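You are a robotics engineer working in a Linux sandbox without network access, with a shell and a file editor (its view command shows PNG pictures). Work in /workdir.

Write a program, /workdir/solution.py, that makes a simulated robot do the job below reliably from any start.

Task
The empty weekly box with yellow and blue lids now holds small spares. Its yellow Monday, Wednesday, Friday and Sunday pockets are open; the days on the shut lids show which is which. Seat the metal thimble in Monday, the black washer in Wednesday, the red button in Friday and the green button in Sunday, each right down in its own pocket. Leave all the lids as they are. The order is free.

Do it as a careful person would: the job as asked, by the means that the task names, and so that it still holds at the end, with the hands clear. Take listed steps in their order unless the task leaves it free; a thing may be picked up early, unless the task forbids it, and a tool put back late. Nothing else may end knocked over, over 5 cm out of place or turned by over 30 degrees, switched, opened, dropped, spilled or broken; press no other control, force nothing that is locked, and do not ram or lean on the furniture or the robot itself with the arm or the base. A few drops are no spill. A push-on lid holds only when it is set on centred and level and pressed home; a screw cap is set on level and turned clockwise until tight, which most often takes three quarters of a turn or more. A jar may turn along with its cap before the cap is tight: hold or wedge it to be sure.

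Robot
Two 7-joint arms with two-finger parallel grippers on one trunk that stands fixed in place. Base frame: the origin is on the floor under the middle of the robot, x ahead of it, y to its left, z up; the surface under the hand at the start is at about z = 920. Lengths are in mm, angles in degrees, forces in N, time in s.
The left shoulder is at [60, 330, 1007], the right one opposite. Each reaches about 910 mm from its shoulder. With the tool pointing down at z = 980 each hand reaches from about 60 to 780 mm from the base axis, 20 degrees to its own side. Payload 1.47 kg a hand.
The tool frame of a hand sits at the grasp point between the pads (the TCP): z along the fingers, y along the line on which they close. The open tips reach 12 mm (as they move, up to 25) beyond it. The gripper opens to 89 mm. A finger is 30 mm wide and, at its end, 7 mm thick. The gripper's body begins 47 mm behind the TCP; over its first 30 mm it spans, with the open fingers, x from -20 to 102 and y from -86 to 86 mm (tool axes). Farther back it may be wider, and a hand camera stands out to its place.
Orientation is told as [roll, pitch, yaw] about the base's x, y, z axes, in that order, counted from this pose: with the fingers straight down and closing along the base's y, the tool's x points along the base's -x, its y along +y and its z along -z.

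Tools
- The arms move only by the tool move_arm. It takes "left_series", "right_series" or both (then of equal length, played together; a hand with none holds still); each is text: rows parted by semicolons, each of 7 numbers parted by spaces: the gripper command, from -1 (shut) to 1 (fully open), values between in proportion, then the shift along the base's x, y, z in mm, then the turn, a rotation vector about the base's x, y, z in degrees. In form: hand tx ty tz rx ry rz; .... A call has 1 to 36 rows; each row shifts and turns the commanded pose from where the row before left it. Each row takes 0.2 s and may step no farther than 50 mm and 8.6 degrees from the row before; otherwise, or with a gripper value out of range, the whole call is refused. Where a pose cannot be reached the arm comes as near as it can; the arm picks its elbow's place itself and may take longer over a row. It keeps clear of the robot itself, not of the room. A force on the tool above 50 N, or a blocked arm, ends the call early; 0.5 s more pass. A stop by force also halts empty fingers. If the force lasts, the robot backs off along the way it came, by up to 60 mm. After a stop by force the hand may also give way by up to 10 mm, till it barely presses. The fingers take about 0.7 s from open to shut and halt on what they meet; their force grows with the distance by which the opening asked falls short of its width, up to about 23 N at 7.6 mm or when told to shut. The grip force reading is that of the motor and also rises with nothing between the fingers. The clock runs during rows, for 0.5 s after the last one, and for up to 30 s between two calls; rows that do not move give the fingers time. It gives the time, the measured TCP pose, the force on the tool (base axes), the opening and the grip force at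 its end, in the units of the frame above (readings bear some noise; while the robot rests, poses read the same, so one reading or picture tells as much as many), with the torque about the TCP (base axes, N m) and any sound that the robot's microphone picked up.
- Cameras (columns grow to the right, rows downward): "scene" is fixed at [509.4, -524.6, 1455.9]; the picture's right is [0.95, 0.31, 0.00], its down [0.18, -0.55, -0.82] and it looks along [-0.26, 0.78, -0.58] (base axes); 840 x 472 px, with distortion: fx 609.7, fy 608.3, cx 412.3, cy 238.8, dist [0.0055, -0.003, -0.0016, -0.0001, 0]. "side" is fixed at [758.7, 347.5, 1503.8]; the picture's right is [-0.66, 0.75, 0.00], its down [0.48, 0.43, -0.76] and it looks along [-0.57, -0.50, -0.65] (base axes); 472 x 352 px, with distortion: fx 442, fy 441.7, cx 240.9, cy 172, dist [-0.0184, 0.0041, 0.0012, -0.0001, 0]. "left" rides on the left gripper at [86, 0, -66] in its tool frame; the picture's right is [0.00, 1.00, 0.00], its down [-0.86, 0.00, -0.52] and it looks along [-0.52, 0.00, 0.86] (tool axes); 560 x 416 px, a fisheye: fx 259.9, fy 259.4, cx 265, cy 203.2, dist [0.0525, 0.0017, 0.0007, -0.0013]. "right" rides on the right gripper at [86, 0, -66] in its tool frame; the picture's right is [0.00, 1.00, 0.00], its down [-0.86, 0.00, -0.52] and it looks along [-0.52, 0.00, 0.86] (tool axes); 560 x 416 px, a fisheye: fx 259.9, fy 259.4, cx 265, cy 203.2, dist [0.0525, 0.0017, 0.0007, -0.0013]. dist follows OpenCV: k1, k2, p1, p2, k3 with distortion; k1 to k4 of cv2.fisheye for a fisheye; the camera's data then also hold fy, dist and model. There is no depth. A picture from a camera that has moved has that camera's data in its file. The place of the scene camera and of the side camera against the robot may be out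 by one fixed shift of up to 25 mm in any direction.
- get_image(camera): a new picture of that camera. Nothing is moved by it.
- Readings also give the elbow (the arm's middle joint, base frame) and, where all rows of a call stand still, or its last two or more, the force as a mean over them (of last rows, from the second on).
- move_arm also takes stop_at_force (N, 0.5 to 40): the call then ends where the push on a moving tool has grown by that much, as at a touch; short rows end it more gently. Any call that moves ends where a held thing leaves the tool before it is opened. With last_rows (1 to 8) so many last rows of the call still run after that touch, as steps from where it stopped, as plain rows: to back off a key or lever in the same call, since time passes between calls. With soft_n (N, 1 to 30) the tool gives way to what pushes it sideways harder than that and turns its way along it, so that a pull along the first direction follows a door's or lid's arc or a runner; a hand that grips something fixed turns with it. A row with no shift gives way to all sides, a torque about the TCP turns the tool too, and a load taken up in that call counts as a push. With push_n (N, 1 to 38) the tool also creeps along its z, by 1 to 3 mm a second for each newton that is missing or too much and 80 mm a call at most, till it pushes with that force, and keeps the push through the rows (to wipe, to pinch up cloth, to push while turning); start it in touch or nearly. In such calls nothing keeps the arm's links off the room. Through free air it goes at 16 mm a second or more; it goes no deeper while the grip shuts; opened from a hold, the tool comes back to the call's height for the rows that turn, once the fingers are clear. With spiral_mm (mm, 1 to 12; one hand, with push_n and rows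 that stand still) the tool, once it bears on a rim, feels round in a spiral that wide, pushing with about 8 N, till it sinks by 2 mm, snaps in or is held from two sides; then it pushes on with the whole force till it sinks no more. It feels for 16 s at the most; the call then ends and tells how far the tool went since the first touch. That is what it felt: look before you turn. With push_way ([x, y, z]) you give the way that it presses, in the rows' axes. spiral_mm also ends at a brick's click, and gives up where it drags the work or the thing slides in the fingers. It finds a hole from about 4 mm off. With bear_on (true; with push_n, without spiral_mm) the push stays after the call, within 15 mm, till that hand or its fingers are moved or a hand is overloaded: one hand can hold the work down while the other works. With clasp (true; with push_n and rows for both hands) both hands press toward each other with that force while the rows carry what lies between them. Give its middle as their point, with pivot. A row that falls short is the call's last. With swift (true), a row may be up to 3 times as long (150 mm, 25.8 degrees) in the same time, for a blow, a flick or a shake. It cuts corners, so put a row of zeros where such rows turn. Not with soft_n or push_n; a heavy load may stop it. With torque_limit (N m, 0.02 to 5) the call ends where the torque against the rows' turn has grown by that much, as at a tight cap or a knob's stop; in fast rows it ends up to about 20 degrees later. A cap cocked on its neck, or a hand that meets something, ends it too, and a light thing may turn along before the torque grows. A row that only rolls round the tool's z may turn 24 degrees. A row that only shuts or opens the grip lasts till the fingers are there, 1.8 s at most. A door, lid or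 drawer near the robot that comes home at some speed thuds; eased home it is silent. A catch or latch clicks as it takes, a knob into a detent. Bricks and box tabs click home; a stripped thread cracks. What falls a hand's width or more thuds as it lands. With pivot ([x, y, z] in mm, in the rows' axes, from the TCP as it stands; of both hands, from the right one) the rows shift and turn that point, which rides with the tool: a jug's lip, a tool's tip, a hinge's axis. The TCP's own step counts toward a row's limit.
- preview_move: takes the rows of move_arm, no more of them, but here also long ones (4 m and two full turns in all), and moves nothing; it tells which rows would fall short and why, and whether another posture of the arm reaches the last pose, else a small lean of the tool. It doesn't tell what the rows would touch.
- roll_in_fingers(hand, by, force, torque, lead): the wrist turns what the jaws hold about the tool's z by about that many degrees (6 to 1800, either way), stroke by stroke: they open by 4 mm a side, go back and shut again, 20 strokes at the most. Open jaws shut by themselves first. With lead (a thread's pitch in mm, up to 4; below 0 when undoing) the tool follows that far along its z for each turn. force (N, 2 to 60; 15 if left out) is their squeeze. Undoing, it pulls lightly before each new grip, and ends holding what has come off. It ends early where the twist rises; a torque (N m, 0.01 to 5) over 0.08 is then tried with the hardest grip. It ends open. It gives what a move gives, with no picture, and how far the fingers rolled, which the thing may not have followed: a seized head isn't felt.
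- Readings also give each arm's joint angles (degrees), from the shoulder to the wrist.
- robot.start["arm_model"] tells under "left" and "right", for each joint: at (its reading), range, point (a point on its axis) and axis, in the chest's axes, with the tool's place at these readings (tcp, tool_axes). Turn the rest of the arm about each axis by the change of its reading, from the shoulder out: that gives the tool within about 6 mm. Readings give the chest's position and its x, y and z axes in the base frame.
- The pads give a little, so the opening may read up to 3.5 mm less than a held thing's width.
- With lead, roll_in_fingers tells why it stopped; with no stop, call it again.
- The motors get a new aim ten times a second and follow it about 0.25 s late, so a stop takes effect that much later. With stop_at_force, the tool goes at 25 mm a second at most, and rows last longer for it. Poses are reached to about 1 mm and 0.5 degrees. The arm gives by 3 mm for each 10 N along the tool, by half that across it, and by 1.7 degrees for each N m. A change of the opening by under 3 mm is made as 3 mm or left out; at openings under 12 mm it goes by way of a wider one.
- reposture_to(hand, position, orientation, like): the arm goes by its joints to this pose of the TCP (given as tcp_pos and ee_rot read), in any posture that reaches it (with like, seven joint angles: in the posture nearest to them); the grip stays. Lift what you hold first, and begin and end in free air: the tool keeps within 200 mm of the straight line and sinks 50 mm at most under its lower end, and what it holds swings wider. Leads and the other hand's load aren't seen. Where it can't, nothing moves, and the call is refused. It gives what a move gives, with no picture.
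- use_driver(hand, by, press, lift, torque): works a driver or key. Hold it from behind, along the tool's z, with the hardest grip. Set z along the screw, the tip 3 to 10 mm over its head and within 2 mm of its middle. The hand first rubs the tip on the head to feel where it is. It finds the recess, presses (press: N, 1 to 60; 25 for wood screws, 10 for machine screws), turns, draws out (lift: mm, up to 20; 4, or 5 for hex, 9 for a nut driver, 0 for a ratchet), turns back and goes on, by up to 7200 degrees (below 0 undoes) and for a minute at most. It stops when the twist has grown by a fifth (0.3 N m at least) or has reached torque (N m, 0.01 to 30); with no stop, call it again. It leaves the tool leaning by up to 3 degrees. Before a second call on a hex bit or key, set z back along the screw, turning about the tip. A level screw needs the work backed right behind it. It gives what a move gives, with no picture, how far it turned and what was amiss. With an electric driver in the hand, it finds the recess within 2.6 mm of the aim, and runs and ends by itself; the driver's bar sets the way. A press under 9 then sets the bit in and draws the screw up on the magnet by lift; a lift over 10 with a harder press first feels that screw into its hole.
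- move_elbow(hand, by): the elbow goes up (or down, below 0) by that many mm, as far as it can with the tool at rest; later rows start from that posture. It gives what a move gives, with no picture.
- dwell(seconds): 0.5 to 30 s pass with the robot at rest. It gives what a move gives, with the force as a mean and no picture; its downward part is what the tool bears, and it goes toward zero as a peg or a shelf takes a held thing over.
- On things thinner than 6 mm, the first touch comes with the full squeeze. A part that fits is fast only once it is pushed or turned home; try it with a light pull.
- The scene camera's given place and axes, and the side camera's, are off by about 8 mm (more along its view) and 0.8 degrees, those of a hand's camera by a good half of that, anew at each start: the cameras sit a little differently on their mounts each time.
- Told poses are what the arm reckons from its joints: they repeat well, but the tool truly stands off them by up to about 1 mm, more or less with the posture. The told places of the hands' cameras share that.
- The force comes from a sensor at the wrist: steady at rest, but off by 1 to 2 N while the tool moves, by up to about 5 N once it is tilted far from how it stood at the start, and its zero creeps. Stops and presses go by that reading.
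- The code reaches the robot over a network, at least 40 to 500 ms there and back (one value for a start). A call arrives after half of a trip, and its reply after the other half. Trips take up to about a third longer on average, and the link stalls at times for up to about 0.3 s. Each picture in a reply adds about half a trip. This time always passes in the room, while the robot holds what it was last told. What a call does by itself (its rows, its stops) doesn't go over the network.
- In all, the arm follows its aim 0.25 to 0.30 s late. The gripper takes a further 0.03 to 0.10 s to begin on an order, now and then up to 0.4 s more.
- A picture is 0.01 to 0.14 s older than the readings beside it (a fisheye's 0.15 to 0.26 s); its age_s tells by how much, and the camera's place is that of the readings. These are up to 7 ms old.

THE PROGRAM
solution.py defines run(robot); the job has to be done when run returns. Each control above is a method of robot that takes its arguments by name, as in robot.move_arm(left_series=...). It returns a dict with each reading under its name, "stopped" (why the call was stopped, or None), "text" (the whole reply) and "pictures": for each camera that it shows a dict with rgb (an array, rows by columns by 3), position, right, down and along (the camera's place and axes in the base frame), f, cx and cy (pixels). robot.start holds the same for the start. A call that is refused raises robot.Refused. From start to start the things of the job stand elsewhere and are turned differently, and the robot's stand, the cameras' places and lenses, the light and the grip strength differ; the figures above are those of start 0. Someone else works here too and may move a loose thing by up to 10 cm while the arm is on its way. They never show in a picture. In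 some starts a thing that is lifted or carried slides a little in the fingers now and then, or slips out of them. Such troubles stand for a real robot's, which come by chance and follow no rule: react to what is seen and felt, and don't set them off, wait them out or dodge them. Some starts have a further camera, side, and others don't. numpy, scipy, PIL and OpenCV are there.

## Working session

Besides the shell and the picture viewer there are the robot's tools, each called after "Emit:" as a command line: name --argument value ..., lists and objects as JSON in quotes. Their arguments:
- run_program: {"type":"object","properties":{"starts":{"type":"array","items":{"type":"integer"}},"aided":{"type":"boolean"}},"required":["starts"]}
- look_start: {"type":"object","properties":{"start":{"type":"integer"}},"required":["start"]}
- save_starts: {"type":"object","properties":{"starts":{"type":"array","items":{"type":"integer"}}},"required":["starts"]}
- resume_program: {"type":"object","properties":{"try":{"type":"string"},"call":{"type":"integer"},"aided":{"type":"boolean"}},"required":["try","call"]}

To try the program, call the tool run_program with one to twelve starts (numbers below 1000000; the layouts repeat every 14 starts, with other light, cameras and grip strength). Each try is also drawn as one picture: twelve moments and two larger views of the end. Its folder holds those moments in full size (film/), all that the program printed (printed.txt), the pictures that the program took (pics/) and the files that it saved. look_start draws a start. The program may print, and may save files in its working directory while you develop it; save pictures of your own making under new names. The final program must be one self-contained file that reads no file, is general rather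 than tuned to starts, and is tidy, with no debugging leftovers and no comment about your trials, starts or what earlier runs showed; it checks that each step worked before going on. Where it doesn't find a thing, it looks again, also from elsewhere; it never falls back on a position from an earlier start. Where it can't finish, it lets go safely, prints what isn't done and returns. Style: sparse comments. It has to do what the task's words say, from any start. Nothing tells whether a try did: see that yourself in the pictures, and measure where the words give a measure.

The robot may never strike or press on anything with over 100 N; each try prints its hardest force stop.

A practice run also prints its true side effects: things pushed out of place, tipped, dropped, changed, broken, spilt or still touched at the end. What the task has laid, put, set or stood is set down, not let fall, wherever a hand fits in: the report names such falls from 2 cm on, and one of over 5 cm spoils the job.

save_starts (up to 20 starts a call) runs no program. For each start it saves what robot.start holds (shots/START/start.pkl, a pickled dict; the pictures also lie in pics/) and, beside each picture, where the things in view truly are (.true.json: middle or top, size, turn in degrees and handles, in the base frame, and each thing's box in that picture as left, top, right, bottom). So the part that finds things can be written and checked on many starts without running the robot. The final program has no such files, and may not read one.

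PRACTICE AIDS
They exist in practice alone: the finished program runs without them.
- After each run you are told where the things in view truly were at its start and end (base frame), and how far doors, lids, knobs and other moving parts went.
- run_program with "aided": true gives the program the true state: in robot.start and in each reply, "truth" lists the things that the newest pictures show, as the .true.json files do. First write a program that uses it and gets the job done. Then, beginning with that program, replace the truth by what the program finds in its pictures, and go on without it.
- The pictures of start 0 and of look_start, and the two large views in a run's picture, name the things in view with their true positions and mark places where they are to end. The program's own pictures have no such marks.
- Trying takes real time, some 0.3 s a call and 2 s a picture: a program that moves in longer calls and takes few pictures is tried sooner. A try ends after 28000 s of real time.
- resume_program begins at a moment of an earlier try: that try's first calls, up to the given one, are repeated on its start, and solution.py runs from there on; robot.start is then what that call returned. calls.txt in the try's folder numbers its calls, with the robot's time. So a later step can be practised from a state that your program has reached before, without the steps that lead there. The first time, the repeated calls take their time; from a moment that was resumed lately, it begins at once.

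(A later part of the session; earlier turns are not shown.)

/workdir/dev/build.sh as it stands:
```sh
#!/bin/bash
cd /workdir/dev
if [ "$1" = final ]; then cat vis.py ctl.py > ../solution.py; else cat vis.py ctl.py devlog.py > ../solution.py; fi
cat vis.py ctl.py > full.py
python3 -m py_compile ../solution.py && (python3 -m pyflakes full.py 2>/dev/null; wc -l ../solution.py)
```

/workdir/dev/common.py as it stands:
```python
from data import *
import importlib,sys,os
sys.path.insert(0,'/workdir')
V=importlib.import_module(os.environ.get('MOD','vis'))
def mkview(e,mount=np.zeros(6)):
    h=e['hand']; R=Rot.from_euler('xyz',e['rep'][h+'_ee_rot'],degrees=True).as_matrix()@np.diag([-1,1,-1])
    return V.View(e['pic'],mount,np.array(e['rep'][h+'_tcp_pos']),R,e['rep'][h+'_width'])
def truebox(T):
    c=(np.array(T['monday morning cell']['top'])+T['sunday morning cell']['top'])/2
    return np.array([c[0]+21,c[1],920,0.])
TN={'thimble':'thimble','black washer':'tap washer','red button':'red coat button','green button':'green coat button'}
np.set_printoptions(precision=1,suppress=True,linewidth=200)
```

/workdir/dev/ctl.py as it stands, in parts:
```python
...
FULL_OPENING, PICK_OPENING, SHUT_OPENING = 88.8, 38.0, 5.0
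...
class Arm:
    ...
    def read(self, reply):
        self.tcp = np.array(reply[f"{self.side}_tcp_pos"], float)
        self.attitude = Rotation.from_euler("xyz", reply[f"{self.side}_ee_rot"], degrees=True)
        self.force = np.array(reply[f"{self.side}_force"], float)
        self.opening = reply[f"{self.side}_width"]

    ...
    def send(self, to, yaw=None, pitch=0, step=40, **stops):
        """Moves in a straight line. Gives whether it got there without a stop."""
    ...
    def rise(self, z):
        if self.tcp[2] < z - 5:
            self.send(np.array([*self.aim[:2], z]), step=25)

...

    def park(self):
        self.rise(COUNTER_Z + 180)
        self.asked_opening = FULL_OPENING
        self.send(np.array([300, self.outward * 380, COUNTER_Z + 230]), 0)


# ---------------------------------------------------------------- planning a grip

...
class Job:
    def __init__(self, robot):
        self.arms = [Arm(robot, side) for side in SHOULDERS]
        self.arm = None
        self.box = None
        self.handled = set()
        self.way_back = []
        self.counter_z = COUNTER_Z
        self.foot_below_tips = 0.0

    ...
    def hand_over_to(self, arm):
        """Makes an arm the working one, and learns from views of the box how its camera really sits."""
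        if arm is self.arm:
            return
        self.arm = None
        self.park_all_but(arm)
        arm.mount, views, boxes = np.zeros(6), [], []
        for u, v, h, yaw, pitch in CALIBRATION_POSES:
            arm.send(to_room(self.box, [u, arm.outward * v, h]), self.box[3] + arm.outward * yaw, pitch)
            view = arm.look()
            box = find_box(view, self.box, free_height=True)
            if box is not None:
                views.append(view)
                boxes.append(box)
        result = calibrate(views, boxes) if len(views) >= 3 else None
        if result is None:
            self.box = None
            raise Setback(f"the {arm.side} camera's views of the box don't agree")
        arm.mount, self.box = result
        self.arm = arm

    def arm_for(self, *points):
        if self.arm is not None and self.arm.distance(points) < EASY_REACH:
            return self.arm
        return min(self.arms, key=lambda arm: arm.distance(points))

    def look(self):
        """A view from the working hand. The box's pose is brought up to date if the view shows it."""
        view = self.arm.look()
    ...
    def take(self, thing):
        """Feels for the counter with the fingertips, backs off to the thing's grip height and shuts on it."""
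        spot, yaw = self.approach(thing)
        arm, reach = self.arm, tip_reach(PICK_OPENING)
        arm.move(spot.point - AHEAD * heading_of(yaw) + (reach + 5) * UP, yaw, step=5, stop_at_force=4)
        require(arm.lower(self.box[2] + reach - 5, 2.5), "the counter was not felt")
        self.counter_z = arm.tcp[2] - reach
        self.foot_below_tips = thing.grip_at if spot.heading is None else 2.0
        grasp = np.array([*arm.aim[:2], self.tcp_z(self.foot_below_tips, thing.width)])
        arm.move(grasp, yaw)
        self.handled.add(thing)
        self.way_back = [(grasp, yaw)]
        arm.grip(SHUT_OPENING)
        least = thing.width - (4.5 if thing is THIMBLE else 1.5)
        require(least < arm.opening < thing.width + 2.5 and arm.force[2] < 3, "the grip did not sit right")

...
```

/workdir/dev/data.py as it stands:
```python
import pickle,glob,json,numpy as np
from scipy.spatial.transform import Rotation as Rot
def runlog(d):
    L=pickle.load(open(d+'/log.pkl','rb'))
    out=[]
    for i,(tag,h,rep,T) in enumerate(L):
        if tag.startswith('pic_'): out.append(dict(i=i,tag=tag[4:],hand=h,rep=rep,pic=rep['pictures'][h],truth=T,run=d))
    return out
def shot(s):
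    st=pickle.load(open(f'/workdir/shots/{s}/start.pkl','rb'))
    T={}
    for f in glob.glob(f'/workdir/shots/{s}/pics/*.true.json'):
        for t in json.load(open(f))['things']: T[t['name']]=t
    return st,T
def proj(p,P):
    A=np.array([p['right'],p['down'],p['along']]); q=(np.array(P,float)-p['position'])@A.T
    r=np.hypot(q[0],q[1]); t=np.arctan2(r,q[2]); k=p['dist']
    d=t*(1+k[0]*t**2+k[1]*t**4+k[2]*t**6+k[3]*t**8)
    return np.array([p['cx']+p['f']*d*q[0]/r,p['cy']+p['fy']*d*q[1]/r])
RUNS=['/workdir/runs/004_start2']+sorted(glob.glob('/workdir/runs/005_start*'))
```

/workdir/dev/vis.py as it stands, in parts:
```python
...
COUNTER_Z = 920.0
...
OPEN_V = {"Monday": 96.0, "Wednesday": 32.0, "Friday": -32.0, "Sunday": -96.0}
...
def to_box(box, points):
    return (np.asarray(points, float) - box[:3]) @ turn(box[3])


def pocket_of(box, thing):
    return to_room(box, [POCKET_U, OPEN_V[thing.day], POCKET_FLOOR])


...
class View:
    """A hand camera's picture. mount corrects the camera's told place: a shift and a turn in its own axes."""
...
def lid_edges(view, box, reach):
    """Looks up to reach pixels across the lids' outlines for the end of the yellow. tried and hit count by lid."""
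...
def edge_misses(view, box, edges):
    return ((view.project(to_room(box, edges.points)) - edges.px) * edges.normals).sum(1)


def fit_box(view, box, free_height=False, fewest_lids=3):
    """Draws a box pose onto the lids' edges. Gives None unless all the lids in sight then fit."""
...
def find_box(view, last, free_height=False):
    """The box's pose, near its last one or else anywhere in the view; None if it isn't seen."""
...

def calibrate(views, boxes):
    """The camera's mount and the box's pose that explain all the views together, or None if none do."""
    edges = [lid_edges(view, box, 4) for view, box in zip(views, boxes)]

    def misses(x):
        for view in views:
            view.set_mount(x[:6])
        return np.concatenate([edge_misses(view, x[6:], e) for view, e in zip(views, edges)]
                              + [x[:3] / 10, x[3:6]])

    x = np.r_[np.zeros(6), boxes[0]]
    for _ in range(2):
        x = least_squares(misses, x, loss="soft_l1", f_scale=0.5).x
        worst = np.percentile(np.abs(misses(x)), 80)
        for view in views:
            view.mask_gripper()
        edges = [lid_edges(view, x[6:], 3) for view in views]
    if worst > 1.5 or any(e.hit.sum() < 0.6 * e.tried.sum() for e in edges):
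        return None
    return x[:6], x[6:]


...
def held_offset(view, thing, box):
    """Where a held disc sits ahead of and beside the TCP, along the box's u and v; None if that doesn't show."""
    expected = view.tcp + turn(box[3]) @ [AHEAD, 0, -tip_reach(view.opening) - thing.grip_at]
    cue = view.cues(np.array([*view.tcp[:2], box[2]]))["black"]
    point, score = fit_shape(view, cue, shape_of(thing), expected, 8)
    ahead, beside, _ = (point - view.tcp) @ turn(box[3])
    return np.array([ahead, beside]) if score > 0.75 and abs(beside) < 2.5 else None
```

Emit:
run_program --starts '[19,4,13,0]'

```text
start 19: the program ran to its end; ended at 201 s after 123 calls; force stops 0; side effects: none; picture: runs/007_start19/film.png
truly, at the start (base frame, mm): thimble middle [571.0, 131.0, 930.0], turned 142.0 degrees; monday morning cell top [519.0, 46.0, 922.0], turned -90.0 degrees; tap washer middle [470.0, -78.0, 922.0], turned -113.0 degrees; wednesday morning cell top [519.0, -18.0, 922.0], turned -90.0 degrees; red coat button middle [408.0, 32.0, 922.0], turned -80.0 degrees; friday morning cell top [519.0, -82.0, 922.0], turned -90.0 degrees; green coat button middle [535.0, -193.0, 922.0], turned -85.0 degrees; sunday morning cell top [519.0, -146.0, 922.0], turned -90.0 degrees; bottle cork middle [430.0, -270.0, 937.0], turned -90.0 degrees; sunday morning lid middle [535.0, -146.0, 960.0], turned to 85.0 degrees (shut 0.0, open 85.0); saturday morning lid middle [516.0, -114.0, 939.0], turned to -0.0 degrees (shut 0.0, open 85.0); sunday evening lid middle [563.0, -146.0, 939.0], turned to -0.0 degrees (shut 0.0, open 85.0); friday morning lid middle [535.0, -82.0, 960.0], turned to 85.0 degrees (shut 0.0, open 85.0); brass pestle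 middle [622.0, -288.0, 936.0], turned 179.0 degrees; saturday evening lid middle [563.0, -114.0, 939.0], turned to -0.0 degrees (shut 0.0, open 85.0); friday evening lid middle [563.0, -82.0, 939.0], turned to -0.0 degrees (shut 0.0, open 85.0)
truly, at the end (base frame, mm): thimble middle [520.0, 51.0, 932.0], turned 142.0 degrees; monday morning cell top [519.0, 46.0, 922.0], turned -90.0 degrees; tap washer middle [519.0, -18.0, 924.0], turned -117.0 degrees; wednesday morning cell top [519.0, -18.0, 922.0], turned -90.0 degrees; red coat button middle [521.0, -80.0, 924.0], turned -82.0 degrees; friday morning cell top [519.0, -82.0, 922.0], turned -90.0 degrees; green coat button middle [519.0, -147.0, 924.0], turned 7.0 degrees; sunday morning cell top [519.0, -146.0, 922.0], turned -90.0 degrees; bottle cork middle [430.0, -270.0, 937.0], turned -90.0 degrees; kitchen scale tare button middle [424.0, 595.0, 939.0], slid to -0.0 (shut 0.0, open 2.0); sunday morning lid middle [535.0, -146.0, 960.0], turned to 85.0 degrees (shut 0.0, open 85.0); brass pestle middle [622.0, -288.0, 936.0], turned 179.0 degrees; saturday morning lid middle [516.0, -114.0, 939.0], turned to -0.0 degrees (shut 0.0, open 85.0); kitchen scale middle [510.0, 650.0, 929.0], turned -90.0 degrees; sunday evening lid middle [563.0, -146.0, 939.0], turned to -0.0 degrees (shut 0.0, open 85.0); chilled lamb cube middle [651.0, 400.0, 937.0], turned 180.0 degrees
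truly, parts that move: sunday morning lid turns from 0 (shut) to 85 (open) degrees: 85 at the start, 85 to 85 on the way, 85 at the end; saturday morning lid turns from 0 (shut) to 85 (open) degrees: -0 at the start, -0 to -0 on the way, -0 at the end; sunday evening lid turns from 0 (shut) to 85 (open) degrees: -0 at the start, -0 to -0 on the way, -0 at the end; friday morning lid turns from 0 (shut) to 85 (open) degrees: 85 at the start, 85 to 85 on the way, 85 at the end; saturday evening lid turns from 0 (shut) to 85 (open) degrees: -0 at the start, -0 to -0 on the way, -0 at the end; friday evening lid turns from 0 (shut) to 85 (open) degrees: -0 at the start, -0 to -0 on the way, -0 at the end; monday morning lid turns from 0 (shut) to 85 (open) degrees: 85 at the start, 85 to 85 on the way, 85 at the end; tuesday morning lid turns from 0 (shut) to 85 (open) degrees: -0 at the start, -0 to -0 on the way, -0 at the end
All four things are seated.

start 4: the program ran to its end; ended at 170 s after 118 calls; force stops 0; side effects: none; picture: runs/007_start4/film.png
truly, at the start (base frame, mm): thimble middle [434.0, 131.0, 930.0], turned -52.0 degrees; monday morning cell top [569.0, 46.0, 922.0], turned -90.0 degrees; tap washer middle [467.0, -32.0, 922.0], turned -148.0 degrees; wednesday morning cell top [569.0, -18.0, 922.0], turned -90.0 degrees; red coat button middle [431.0, 40.0, 922.0], turned -146.0 degrees; friday morning cell top [569.0, -82.0, 922.0], turned -90.0 degrees; green coat button middle [567.0, -195.0, 922.0], turned 115.0 degrees; sunday morning cell top [569.0, -146.0, 922.0], turned -90.0 degrees; monday morning lid middle [585.0, 46.0, 960.0], turned to 85.0 degrees (shut 0.0, open 85.0); tuesday morning lid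 middle [567.0, 14.0, 939.0], turned to -0.0 degrees (shut 0.0, open 85.0); wednesday morning lid middle [585.0, -18.0, 960.0], turned to 85.0 degrees (shut 0.0, open 85.0); monday evening lid middle [614.0, 46.0, 939.0], turned to -0.0 degrees (shut 0.0, open 85.0); thursday morning lid middle [567.0, -50.0, 939.0], turned to -0.0 degrees (shut 0.0, open 85.0); tuesday evening lid middle [614.0, 14.0, 939.0], turned to -0.0 degrees (shut 0.0, open 85.0); wednesday evening lid middle [614.0, -18.0, 939.0], turned to -0.0 degrees (shut 0.0, open 85.0); friday morning lid middle [585.0, -82.0, 960.0], turned to 85.0 degrees (shut 0.0, open 85.0)
truly, at the end (base frame, mm): thimble middle [573.0, 44.0, 932.0], turned -52.0 degrees; monday morning cell top [569.0, 46.0, 922.0], turned -90.0 degrees; tap washer middle [568.0, -17.0, 924.0], turned -151.0 degrees; wednesday morning cell top [569.0, -18.0, 922.0], turned -90.0 degrees; red coat button middle [570.0, -81.0, 924.0], turned -149.0 degrees; friday morning cell top [569.0, -82.0, 922.0], turned -90.0 degrees; green coat button middle [567.0, -143.0, 924.0], turned -157.0 degrees; sunday morning cell top [569.0, -146.0, 922.0], turned -90.0 degrees; bottle cork middle [480.0, -270.0, 937.0], turned -90.0 degrees; sunday morning lid middle [585.0, -146.0, 960.0], turned to 85.0 degrees (shut 0.0, open 85.0); saturday morning lid middle [567.0, -114.0, 939.0], turned to -0.0 degrees (shut 0.0, open 85.0); kitchen scale middle [560.0, 650.0, 929.0], turned -90.0 degrees; brass pestle middle [673.0, -288.0, 936.0], turned 179.0 degrees; sunday evening lid middle [614.0, -146.0, 939.0], turned to -0.0 degrees (shut 0.0, open 85.0)
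truly, parts that move: monday morning lid turns from 0 (shut) to 85 (open) degrees: 85 at the start, 85 to 85 on the way, 85 at the end; tuesday morning lid turns from 0 (shut) to 85 (open) degrees: -0 at the start, -0 to -0 on the way, -0 at the end; wednesday morning lid turns from 0 (shut) to 85 (open) degrees: 85 at the start, 85 to 85 on the way, 85 at the end; monday evening lid turns from 0 (shut) to 85 (open) degrees: -0 at the start, -0 to -0 on the way, -0 at the end; thursday morning lid turns from 0 (shut) to 85 (open) degrees: -0 at the start, -0 to -0 on the way, -0 at the end; tuesday evening lid turns from 0 (shut) to 85 (open) degrees: -0 at the start, -0 to -0 on the way, -0 at the end; wednesday evening lid turns from 0 (shut) to 85 (open) degrees: -0 at the start, -0 to -0 on the way, -0 at the end; friday morning lid turns from 0 (shut) to 85 (open) degrees: 85 at the start, 85 to 85 on the way, 85 at the end
All four things are seated.

start 13: the program ran to its end; ended at 149 s after 116 calls; force stops 0; side effects: none; picture: runs/007_start13/film.png
truly, at the start (base frame, mm): thimble middle [447.0, 24.0, 930.0], turned -38.0 degrees; monday morning cell top [569.0, 46.0, 922.0], turned -90.0 degrees; tap washer middle [509.0, -72.0, 922.0], turned -101.0 degrees; wednesday morning cell top [569.0, -18.0, 922.0], turned -90.0 degrees; red coat button middle [457.0, -36.0, 922.0], turned -18.0 degrees; friday morning cell top [569.0, -82.0, 922.0], turned -90.0 degrees; green coat button middle [577.0, -203.0, 922.0], turned -52.0 degrees; sunday morning cell top [569.0, -146.0, 922.0], turned -90.0 degrees; bottle cork middle [480.0, -270.0, 937.0], turned -90.0 degrees; sunday morning lid middle [585.0, -146.0, 960.0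], turned to 85.0 degrees (shut 0.0, open 85.0); saturday morning lid middle [566.0, -114.0, 939.0], turned to -0.0 degrees (shut 0.0, open 85.0); friday morning lid middle [585.0, -82.0, 960.0], turned to 85.0 degrees (shut 0.0, open 85.0); monday morning lid middle [585.0, 46.0, 960.0], turned to 85.0 degrees (shut 0.0, open 85.0); thursday morning lid middle [566.0, -50.0, 939.0], turned to -0.0 degrees (shut 0.0, open 85.0); tuesday morning lid middle [567.0, 14.0, 939.0], turned to -0.0 degrees (shut 0.0, open 85.0); sunday evening lid middle [613.0, -146.0, 939.0], turned to -0.0 degrees (shut 0.0, open 85.0)
truly, at the end (base frame, mm): thimble middle [567.0, 43.0, 932.0], turned -39.0 degrees; monday morning cell top [569.0, 46.0, 922.0], turned -90.0 degrees; tap washer middle [569.0, -19.0, 924.0], turned -99.0 degrees; wednesday morning cell top [569.0, -18.0, 922.0], turned -90.0 degrees; red coat button middle [571.0, -81.0, 924.0], turned -17.0 degrees; friday morning cell top [569.0, -82.0, 922.0], turned -90.0 degrees; green coat button middle [569.0, -146.0, 924.0], turned -81.0 degrees; sunday morning cell top [569.0, -146.0, 922.0], turned -90.0 degrees; bottle cork middle [480.0, -270.0, 937.0], turned -90.0 degrees; kitchen scale tare button middle [474.0, 595.0, 939.0], slid to -0.0 (shut 0.0, open 2.0); sunday morning lid middle [585.0, -146.0, 960.0], turned to 85.0 degrees (shut 0.0, open 85.0); saturday morning lid middle [566.0, -114.0, 939.0], turned to -0.0 degrees (shut 0.0, open 85.0); kitchen scale middle [560.0, 650.0, 929.0], turned -90.0 degrees; brass pestle middle [672.0, -288.0, 936.0], turned 179.0 degrees; sunday evening lid middle [613.0, -146.0, 939.0], turned to -0.0 degrees (shut 0.0, open 85.0)
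truly, parts that move: sunday morning lid turns from 0 (shut) to 85 (open) degrees: 85 at the start, 85 to 85 on the way, 85 at the end; saturday morning lid turns from 0 (shut) to 85 (open) degrees: -0 at the start, -0 to -0 on the way, -0 at the end; friday morning lid turns from 0 (shut) to 85 (open) degrees: 85 at the start, 85 to 85 on the way, 85 at the end; monday morning lid turns from 0 (shut) to 85 (open) degrees: 85 at the start, 85 to 85 on the way, 85 at the end; thursday morning lid turns from 0 (shut) to 85 (open) degrees: -0 at the start, -0 to -0 on the way, -0 at the end; tuesday morning lid turns from 0 (shut) to 85 (open) degrees: -0 at the start, -0 to -0 on the way, -0 at the end; sunday evening lid turns from 0 (shut) to 85 (open) degrees: -0 at the start, -0 to -0 on the way, -0 at the end; wednesday morning lid turns from 0 (shut) to 85 (open) degrees: 85 at the start, 85 to 85 on the way, 85 at the end
All four things are seated.

start 0: the program ran to its end; ended at 123 s after 107 calls; force stops 0; side effects: none; picture: runs/007_start0/film.png
truly, at the start (base frame, mm): thimble middle [462.0, 157.0, 930.0], turned 177.0 degrees; monday morning cell top [469.0, 96.0, 922.0], turned -90.0 degrees; tap washer middle [376.0, -70.0, 922.0], turned -59.0 degrees; wednesday morning cell top [469.0, 32.0, 922.0], turned -90.0 degrees; red coat button middle [371.0, 14.0, 922.0], turned -44.0 degrees; friday morning cell top [469.0, -32.0, 922.0], turned -90.0 degrees; green coat button middle [358.0, -125.0, 922.0], turned -71.0 degrees; sunday morning cell top [469.0, -96.0, 922.0], turned -90.0 degrees; monday morning lid middle [485.0, 96.0, 960.0], turned to 85.0 degrees (shut 0.0, open 85.0); tuesday morning lid middle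 [467.0, 64.0, 939.0], turned to -0.0 degrees (shut 0.0, open 85.0); wednesday morning lid middle [485.0, 32.0, 960.0], turned to 85.0 degrees (shut 0.0, open 85.0); monday evening lid middle [514.0, 96.0, 939.0], turned to -0.0 degrees (shut 0.0, open 85.0); sunday morning lid middle [485.0, -96.0, 960.0], turned to 85.0 degrees (shut 0.0, open 85.0); bottle cork middle [380.0, -220.0, 937.0], turned -90.0 degrees; tuesday evening lid middle [514.0, 64.0, 939.0], turned to -0.0 degrees (shut 0.0, open 85.0); thursday morning lid middle [467.0, 0.0, 939.0], turned to -0.0 degrees (shut 0.0, open 85.0)
truly, at the end (base frame, mm): thimble middle [471.0, 100.0, 932.0], turned 178.0 degrees; monday morning cell top [469.0, 96.0, 922.0], turned -90.0 degrees; tap washer middle [468.0, 31.0, 924.0], turned -63.0 degrees; wednesday morning cell top [469.0, 32.0, 922.0], turned -90.0 degrees; red coat button middle [468.0, -31.0, 924.0], turned -45.0 degrees; friday morning cell top [469.0, -32.0, 922.0], turned -90.0 degrees; green coat button middle [470.0, -95.0, 924.0], turned -70.0 degrees; sunday morning cell top [469.0, -96.0, 922.0], turned -90.0 degrees; bottle cork middle [380.0, -220.0, 937.0], turned -90.0 degrees; kitchen scale tare button middle [374.0, 645.0, 939.0], slid to -0.0 (shut 0.0, open 2.0); chilled lamb cube middle [601.0, 450.0, 937.0], turned 180.0 degrees; brass pestle middle [572.0, -238.0, 936.0], turned 179.0 degrees; sour cherry middle [612.0, -451.0, 934.0], turned 139.0 degrees; sunday morning lid middle [485.0, -96.0, 960.0], turned to 85.0 degrees (shut 0.0, open 85.0); monday morning lid middle [485.0, 96.0, 960.0], turned to 85.0 degrees (shut 0.0, open 85.0); walnut middle [612.0, 281.0, 939.0], turned -144.0 degrees
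truly, parts that move: monday morning lid turns from 0 (shut) to 85 (open) degrees: 85 at the start, 85 to 85 on the way, 85 at the end; tuesday morning lid turns from 0 (shut) to 85 (open) degrees: -0 at the start, -0 to -0 on the way, -0 at the end; wednesday morning lid turns from 0 (shut) to 85 (open) degrees: 85 at the start, 85 to 85 on the way, 85 at the end; monday evening lid turns from 0 (shut) to 85 (open) degrees: -0 at the start, -0 to -0 on the way, -0 at the end; sunday morning lid turns from 0 (shut) to 85 (open) degrees: 85 at the start, 85 to 85 on the way, 85 at the end; tuesday evening lid turns from 0 (shut) to 85 (open) degrees: -0 at the start, -0 to -0 on the way, -0 at the end; thursday morning lid turns from 0 (shut) to 85 (open) degrees: -0 at the start, -0 to -0 on the way, -0 at the end; wednesday evening lid turns from 0 (shut) to 85 (open) degrees: -0 at the start, -0 to -0 on the way, -0 at the end
All four things are seated.
```

```bash
cd /workdir/dev && cat > marg.py <<'E'
import sys,re,glob,numpy as np
num=lambda s:[float(x) for x in re.findall(r'-?\d+\.?\d*',s)]
for pat in sys.argv[1:]:
  for d in sorted(glob.glob('/workdir/runs/'+pat+'*')):
    o=d.split('/')[-1]+': '
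    for l in open(d+'/out.txt'):
        if 'calibrate' in l:
            n=num(l); o+='| cal%d z%.1f '%(n[0],n[9]-920) if len(n)>5 else '| calFAIL '
        elif l.startswith('lower take'): o+='(t%.1f'%(num(l)[3]-944.06)
        elif l.startswith('grip take'): o+=' w%.1f F%.1f'%(num(l)[10],num(l)[9])
        elif 'held_offset' in l: o+=' '+re.sub(r'\s+',' ',l.split('held_offset')[1].strip())
        elif l.startswith('lower put_in'): o+=' r%.1f%s'%(num(l)[3]-945,'!' if 'STOP' in l else '')
        elif 'in_pocket' in l: o+=') ' if 'True' in l else ' NOTIN) '
        elif 'SETBACK' in l: o+=' <<'+l.split(':')[-1].strip()+'>> '
        elif 'find_box None' in l: o+='_'
        elif 'find_thing' in l and 'None)\n' in l[-6:]: o+='?'
        elif 'STOP' in l: o+=' STOP:'+l.split()[0]+' '
    print(o)
E
python3 marg.py 006 007; grep -v fit_box ../runs/007_start19/out.txt | cut -c1-130 | tail -42; cat ../runs/007_start19/calls.txt | head -5
```

```text
006_start5: | cal4 z1.4 (t0.7 w16.4 F0.0 r22.1) (t0.5 w21.6 F0.1 [6.7 0.5] r21.8) | cal4 z-1.3 (t0.3 w24.4 F0.0 [4.3 0.5] r22.5) ? <<it is no longer where it was seen>> ? <<it is no longer where it was seen>> ? <<it is no longer where it was seen>> ? <<it is no longer where it was seen>> ? <<it is no longer where it was seen>> ? <<it is no longer where it was seen>> 
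007_start0: | cal4 z0.2 (t0.2 w16.3 F-0.1 r21.8) (t0.5 w22.1 F-0.1 [6. 0.] r21.9) (t0.1 w24.4 F-0.1 [ 6. -0.2] r21.6) (t0.4 w24.4 F-0.1 [ 6. -0.] r22.7) 
007_start13: | cal4 z-0.9 (t0.1 w16.4 F0.2 r21.5) | cal4 z-1.4 (t0.1 w21.6 F0.4 [4.8 1.3] r22.3) _(t0.4 w24.4 F0.1 [4. 1.2] r22.3) (t0.1 w24.4 F0.1 [3. 1.] r21.9) 
007_start19: | cal4 z0.2 (t0.2 w16.5 F-0.1 r21.8) (t0.4 w21.6 F0.0 [5.8 0.8] r22.1) | cal4 z-0.9 (t0.4 w24.4 F0.5 [3.5 0.5] r22.3) (t0.5 w24.4 F0.2 [5.5 0.3] r21.2) 
007_start4: | cal4 z-2.5 (t0.7 w16.3 F0.0 r22.1) | cal4 z-0.5 (t0.2 w22.1 F0.2 [ 5.2 -1. ] r22.3) (t0.3 w24.3 F0.2 [ 4.5 -0.8] r21.9) (t0.5 w24.3 F0.2 [ 3.7 -0.7] r21.7) 
move settle r 143.6 [515.1 -81.7 972. ] err [0.7 0.2 0.1] yaw 0.2 F [ 0.1  0.  -0.1] w 24.4 
move settle r 145.1 [514.6 -81.5 972. ] err [0.2 0.4 0.1] yaw 0.2 F [-0.1  0.   0. ] w 24.4 
lower put_in r 147.5 [514.7 -82.  967.3] err [ 0.2 -0.3  0.4] yaw None F [ 0.  -0.1  0. ] w 24.4 
grip put_in r 149.0 [514.8 -81.9 967.4] err [ 0.2 -0.1  0.3] yaw None F [ 0.1 -0.1  0. ] w 30.5 
move put_in r 150.8 [ 509.   -82.1 1021.8] err [-0.7 -0.2 -0.5] yaw None F [ 0.   0.  -0.2] w 30.5 
is_seated seat r 152.3 [ 555.5  -80.8 1019. ] err [ 0.1  0.4 -0.2] yaw 0.2 F [-0.4  0.   0. ] w 88.8 
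  PIC 26 is_seated/look
    find_box [540.3 -49.5 919.2   0.2]
    in_pocket ('red button', np.True_)
sightings hover_over r 154.7 [ 479.8 -109.  1099.1] err [-0.7  0.7 -0.1] yaw 0.2 F [-0.2  0.3 -0.1] w 88.8 
  PIC 27 sightings/look
    find_box [540.9 -49.2 919.2   0.2]
    find_thing ('green button', (array([ 536.1, -192.3,  919.2]), 0.99, None))
hover_over approach r 157.4 [ 536.2 -193.4 1018.9] err [ 0.1 -1.1 -0.3] yaw 0.2 F [-0.2  0.  -0.1] w 38.4 
  PIC 28 hover_over/look
    find_box [540.  -49.5 919.2   0.4]
    find_thing ('green button', (array([ 535.6, -192.6,  919.2]), 0.99, None))
    grip_yaws [ -89.6  -74.6 -104.6]
move approach r 162.1 [ 536.2 -187.  1019. ] err [ 0.6 -0.4 -0.2] yaw -89.6 F [ 0.  -0.1 -0.1] w 38.4 
move approach r 165.1 [ 536.3 -186.7  974.5] err [ 0.7 -0.1  0.3] yaw -89.6 F [ 0.  -0.1  0.2] w 38.4 
  PIC 29 take/approach
move take r 168.2 [ 535.4 -186.6  948.7] err [-0.2 -0.   0.5] yaw -89.6 F [-0.1 -0.1  0.2] w 38.4 
lower take r 170.4 [ 535.5 -187.   944.6] err [-0.  -0.4  6.4] yaw None F [ 0.  -0.2  0.5] w 38.4 STOP stopped in row 7 (right han
move take r 171.8 [ 535.3 -186.9  945.8] err [-0.2  0.1  0.2] yaw -89.6 F [0. 0. 0.] w 38.4 
grip take r 173.3 [ 536.1 -186.9  945.7] err [ 0.7  0.  -0. ] yaw None F [ 0.  -0.2  0.2] w 24.4 
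carry bring_before_pocket r 174.9 [ 535.9 -186.5  983.7] err [0.4 0.5 0.1] yaw -89.6 F [-0.1 -0.1 -0.1] w 24.4 
carry bring_before_pocket r 176.3 [ 535.5 -204.9  983.2] err [-0.1 -0.4 -0.4] yaw -89.6 F [ 0.   0.  -0.2] w 24.4 
carry bring_before_pocket r 178.2 [ 455.9 -205.3  983.8] err [-0.1 -0.3  0.2] yaw -89.6 F [ 0.  -0.1 -0.1] w 24.4 
carry bring_before_pocket r 181.8 [ 456.  -145.8  983.7] err [0.4 0.2 0.1] yaw 0.4 F [-0.1 -0.2  0. ] w 24.4 
    held_offset [5.5 0.3]
carry put_in r 184.2 [ 513.5 -144.7  984.1] err [-0.   0.4  0.5] yaw 0.1 F [ 0.  -0.2  0. ] w 24.4 
move settle r 186.8 [ 513.2 -146.3  971.8] err [ 0.1 -0.6 -0.2] yaw 0.2 F [0.  0.  0.1] w 24.4 
lower put_in r 188.9 [ 513.4 -146.3  966.2] err [ 0.2 -0.3 -0.8] yaw None F [-0.1 -0.1  0.2] w 24.4 
grip put_in r 190.5 [ 513.5 -146.4  966.4] err [ 0.2 -0.2 -0.2] yaw None F [ 0.  -0.1  0.3] w 30.5 
move put_in r 192.3 [ 507.3 -145.9 1022.1] err [-1.1  0.4  0.6] yaw None F [ 0.2 -0.2 -0.1] w 30.5 
is_seated seat r 193.8 [ 555.6 -145.1 1019.1] err [-0.   0.2 -0.1] yaw 0.2 F [-0.1 -0.2 -0.1] w 88.8 
  PIC 32 is_seated/look
    find_box [540.1 -49.7 919.2   0.3]
    in_pocket ('green button', np.True_)
park park_all_but l 195.8 [ 300.   379.9 1149.7] err [ 0.  -0.1 -0.3] yaw 0 F [-0.3 -0.1 -0.1] w 88.8 
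rise park r 197.8 [ 555.5 -145.2 1100.2] err [-0.1 -0.   0.2] yaw None F [ 0.1 -0.1 -0.2] w 88.8 
park park_all_but r 201.3 [ 299.8 -380.3 1149.6] err [-0.2 -0.3 -0.4] yaw 0 F [ 0.1  0.1 -0.1] w 88.8 
1 0.2 s get_image
2 3.8 s move_arm
3 6.8 s move_arm
4 7.2 s get_image
5 11.0 s move_arm
```

```bash
cd /workdir/dev && python3 - <<'E'
s=open('vis.py').read()
s=s.replace('''def calibrate(views, boxes):
    """The camera's mount and the box's pose that explain all the views together, or None if none do."""
    edges = [lid_edges(view, box, 4) for view, box in zip(views, boxes)]
''','''def calibrate(views, boxes, felt_z=None):
    """The camera's mount and the box's pose that explain all the views together, or None if none do."""
    views = [copy.copy(view) for view in views]
    edges = [lid_edges(view, box, 4) for view, box in zip(views, boxes)]
''').replace('''        return np.concatenate([edge_misses(view, x[6:], e) for view, e in zip(views, edges)]
                              + [x[:3] / 10, x[3:6]])
''','''        priors = [x[:3] / 10, x[3:6], [] if felt_z is None else np.full(100, x[8] - felt_z)]
        return np.concatenate([edge_misses(view, x[6:], e) for view, e in zip(views, edges)] + priors)
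''')
open('vis.py','w').write(s)
E
cat > t_cal.py <<'E'
from common import *
import glob
for d in sorted(glob.glob('/workdir/runs/00[67]*')):
    L=pickle.load(open(d+'/views.pkl','rb'))
    mk=lambda e,m:V.View(e['pic'],m,e['tcp'],e['axes'],e['opening'])
    for h in('left','right'):
        E=[e for e in L if e['hand']==h and 'hand_over' in e['tag']]
        if not E: continue
        vs=[mk(e,np.zeros(6)) for e in E]; B=[V.find_box(v,e['box'],True) for v,e in zip(vs,E)]
        for z in(None,920.3):
            m,box=V.calibrate(vs,B,z); s=''
            for e in L:
                if e['hand']==h and 'refit' in e['tag']:
                    v=mk(e,m); b=V.fit_box(v,box,fewest_lids=2); u,w,_=V.to_box(box,v.tcp)
                    th=min(V.THINGS,key=lambda t:abs(V.OPEN_V[t.day]-w))
                    if u<-60: s+=' h%s'%(V.held_offset(v,th,b) if th is not V.THIMBLE else '')
                    else: p=V.pocket_of(b,th)-[-21,V.OPEN_V[th.day],0]; s+=' p%s'%((p[:2]-[40,0]+25)%50-25)
            print(d[-7:],h[0],m,box[2].round(1),s)
E
python3 t_cal.py
```

```text
_start5 l [-3.6  3.4 -1.6 -0.2 -0.8  0. ] 921.4  h p[0.  1.3] h[6.7 0.5] p[0.4 0.9]
_start5 l [-3.7  2.9 -0.8 -0.2 -0.8  0.1] 920.4  h p[-0.   1.2] h[5.7 0.5] p[0.3 0.8]
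_start5 r [  2.8  -6.1 -10.9   0.5  -0.3   0.4] 918.7  h[4.3 0.5] p[-0.8  1.6]
_start5 r [  2.6  -5.3 -12.1   0.5  -0.3   0.4] 920.2  h[6.  0.7] p[-0.8  1.5]
_start0 l [-6.2  0.3 -3.   0.2 -0.1 -0.5] 920.2  h p[-0.7 -0.4] h[6. 0.] p[-0.8 -0.4] h[ 6.  -0.2] p[-0.7 -0.2] h[6. 0.] p[-0.3  0.1]
_start0 l [-6.2  0.4 -3.   0.2 -0.1 -0.5] 920.3  h p[-0.7 -0.4] h[6. 0.] p[-0.8 -0.4] h[ 6.  -0.2] p[-0.7 -0.2] h[6. 0.] p[-0.3  0.2]
start13 l [ 2.2  1.7 13.9  0.2  0.2  0. ] 919.1  h p[-0.1 -1.4]
start13 l [ 2.4  2.3 13.   0.2  0.2 -0.1] 920.2  h p[ 0.  -1.4]
start13 r [ 3.3 -0.4  9.5  0.4 -0.1 -0.1] 918.6  h[4.8 1.3] p[-1.2  0.5] h[4.  1.2] p[-0.5  0.4] h[3. 1.] p[-1.   0.2]
start13 r [ 3.1  0.5  8.2  0.4 -0.2 -0. ] 920.2  h[6.5 1. ] p[-1.1  0.4] h[5.7 1. ] p[-0.4  0.3] h[4.7 1. ] p[-1.   0.1]
start19 l [ 3.2 -1.2  1.3 -0.1 -0.   0.2] 920.2  h p[0.8 0.2] h[5.8 0.8] p[0.6 0.3]
start19 l [ 3.2 -1.1  1.2 -0.1 -0.   0.2] 920.3  h p[0.9 0.2] h[5.8 0.8] p[0.6 0.3]
start19 r [-1.6 -2.4 -5.3  0.1 -0.5  0.4] 919.1  h[3.5 0.5] p[0.4 0.7] h[5.5 0.3] p[0.7 0.6]
start19 r [-1.7 -1.8 -6.1  0.1 -0.5  0.5] 920.2  h[4.5 0.5] p[0.5 0.7] h[6.8 0.2] p[0.7 0.6]
_start4 l [-5.7 -5.   7.5  0.8 -0.6  1. ] 917.5  h p[-1.3 -1.3]
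_start4 l [-5.4 -3.5  5.3  0.8 -0.6  0.8] 920.2  h p[-1.1 -1.1]
_start4 r [-3.6  4.1 -9.6 -0.1 -0.3  0.1] 919.5  h[ 5.2 -1. ] p[ 0.2 -0.5] h[ 4.5 -0.8] p[ 0.7 -0.2] h[ 3.7 -0.7] p[0.7 0.6]
_start4 r [ -3.8   4.5 -10.2  -0.1  -0.3   0.1] 920.2  h[ 6.  -0.5] p[ 0.3 -0.6] h[ 5.3 -0.8] p[ 0.8 -0.2] h[ 4.5 -0.7] p[0.7 0.6]
```

```bash
cd /workdir/dev && python3 - <<'E'
s=open('ctl.py').read()
s=s.replace('''        arm.mount, self.box = result
        self.arm = arm
''','''        arm.mount, self.box = result
        self.arm, self.box_views = arm, (views, boxes)

    def note_counter(self, z):
        """Takes the counter's felt height, which also pins down the camera's place better than sight alone."""
        self.counter_z = z
        result = calibrate(*self.box_views, felt_z=z)
        if result is not None:
            self.arm.mount, self.box[2] = result[0], z
''')
s=s.replace("        self.counter_z = arm.tcp[2] - reach\n","        self.note_counter(arm.tcp[2] - reach)\n")
s=s.replace("        self.box = None\n        self.handled","        self.box = None\n        self.box_views = None\n        self.handled")
s=s.replace('''    def park(self):
        self.rise(COUNTER_Z + 180)
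        self.asked_opening = FULL_OPENING
        self.send(np.array([300, self.outward * 380, COUNTER_Z + 230]), 0)
''','''    def park(self):
        place = np.array([300, self.outward * 380, COUNTER_Z + 230])
        if np.linalg.norm(self.tcp - place) > 10:
            self.rise(COUNTER_Z + 180)
            self.asked_opening = FULL_OPENING
            self.send(place, 0)
''')
open('ctl.py','w').write(s)
s=open('marg.py').read()
s=s.replace("n=num(l); o+='| cal%d z%.1f '%(n[0],n[9]-920) if len(n)>5 else '| calFAIL '","n=num(l); o+=('| cal%d z%.1f '%(n[0],n[9]-920) if not prev.startswith('lower') else '') if len(n)>5 else '| calFAIL '").replace("        elif 'STOP' in l: o+=' STOP:'+l.split()[0]+' '\n","        elif 'STOP' in l: o+=' STOP:'+l.split()[0]+' '\n        prev=l\n")
open('marg.py','w').write(s)
E
./build.sh
```

```text
867 ../solution.py
```

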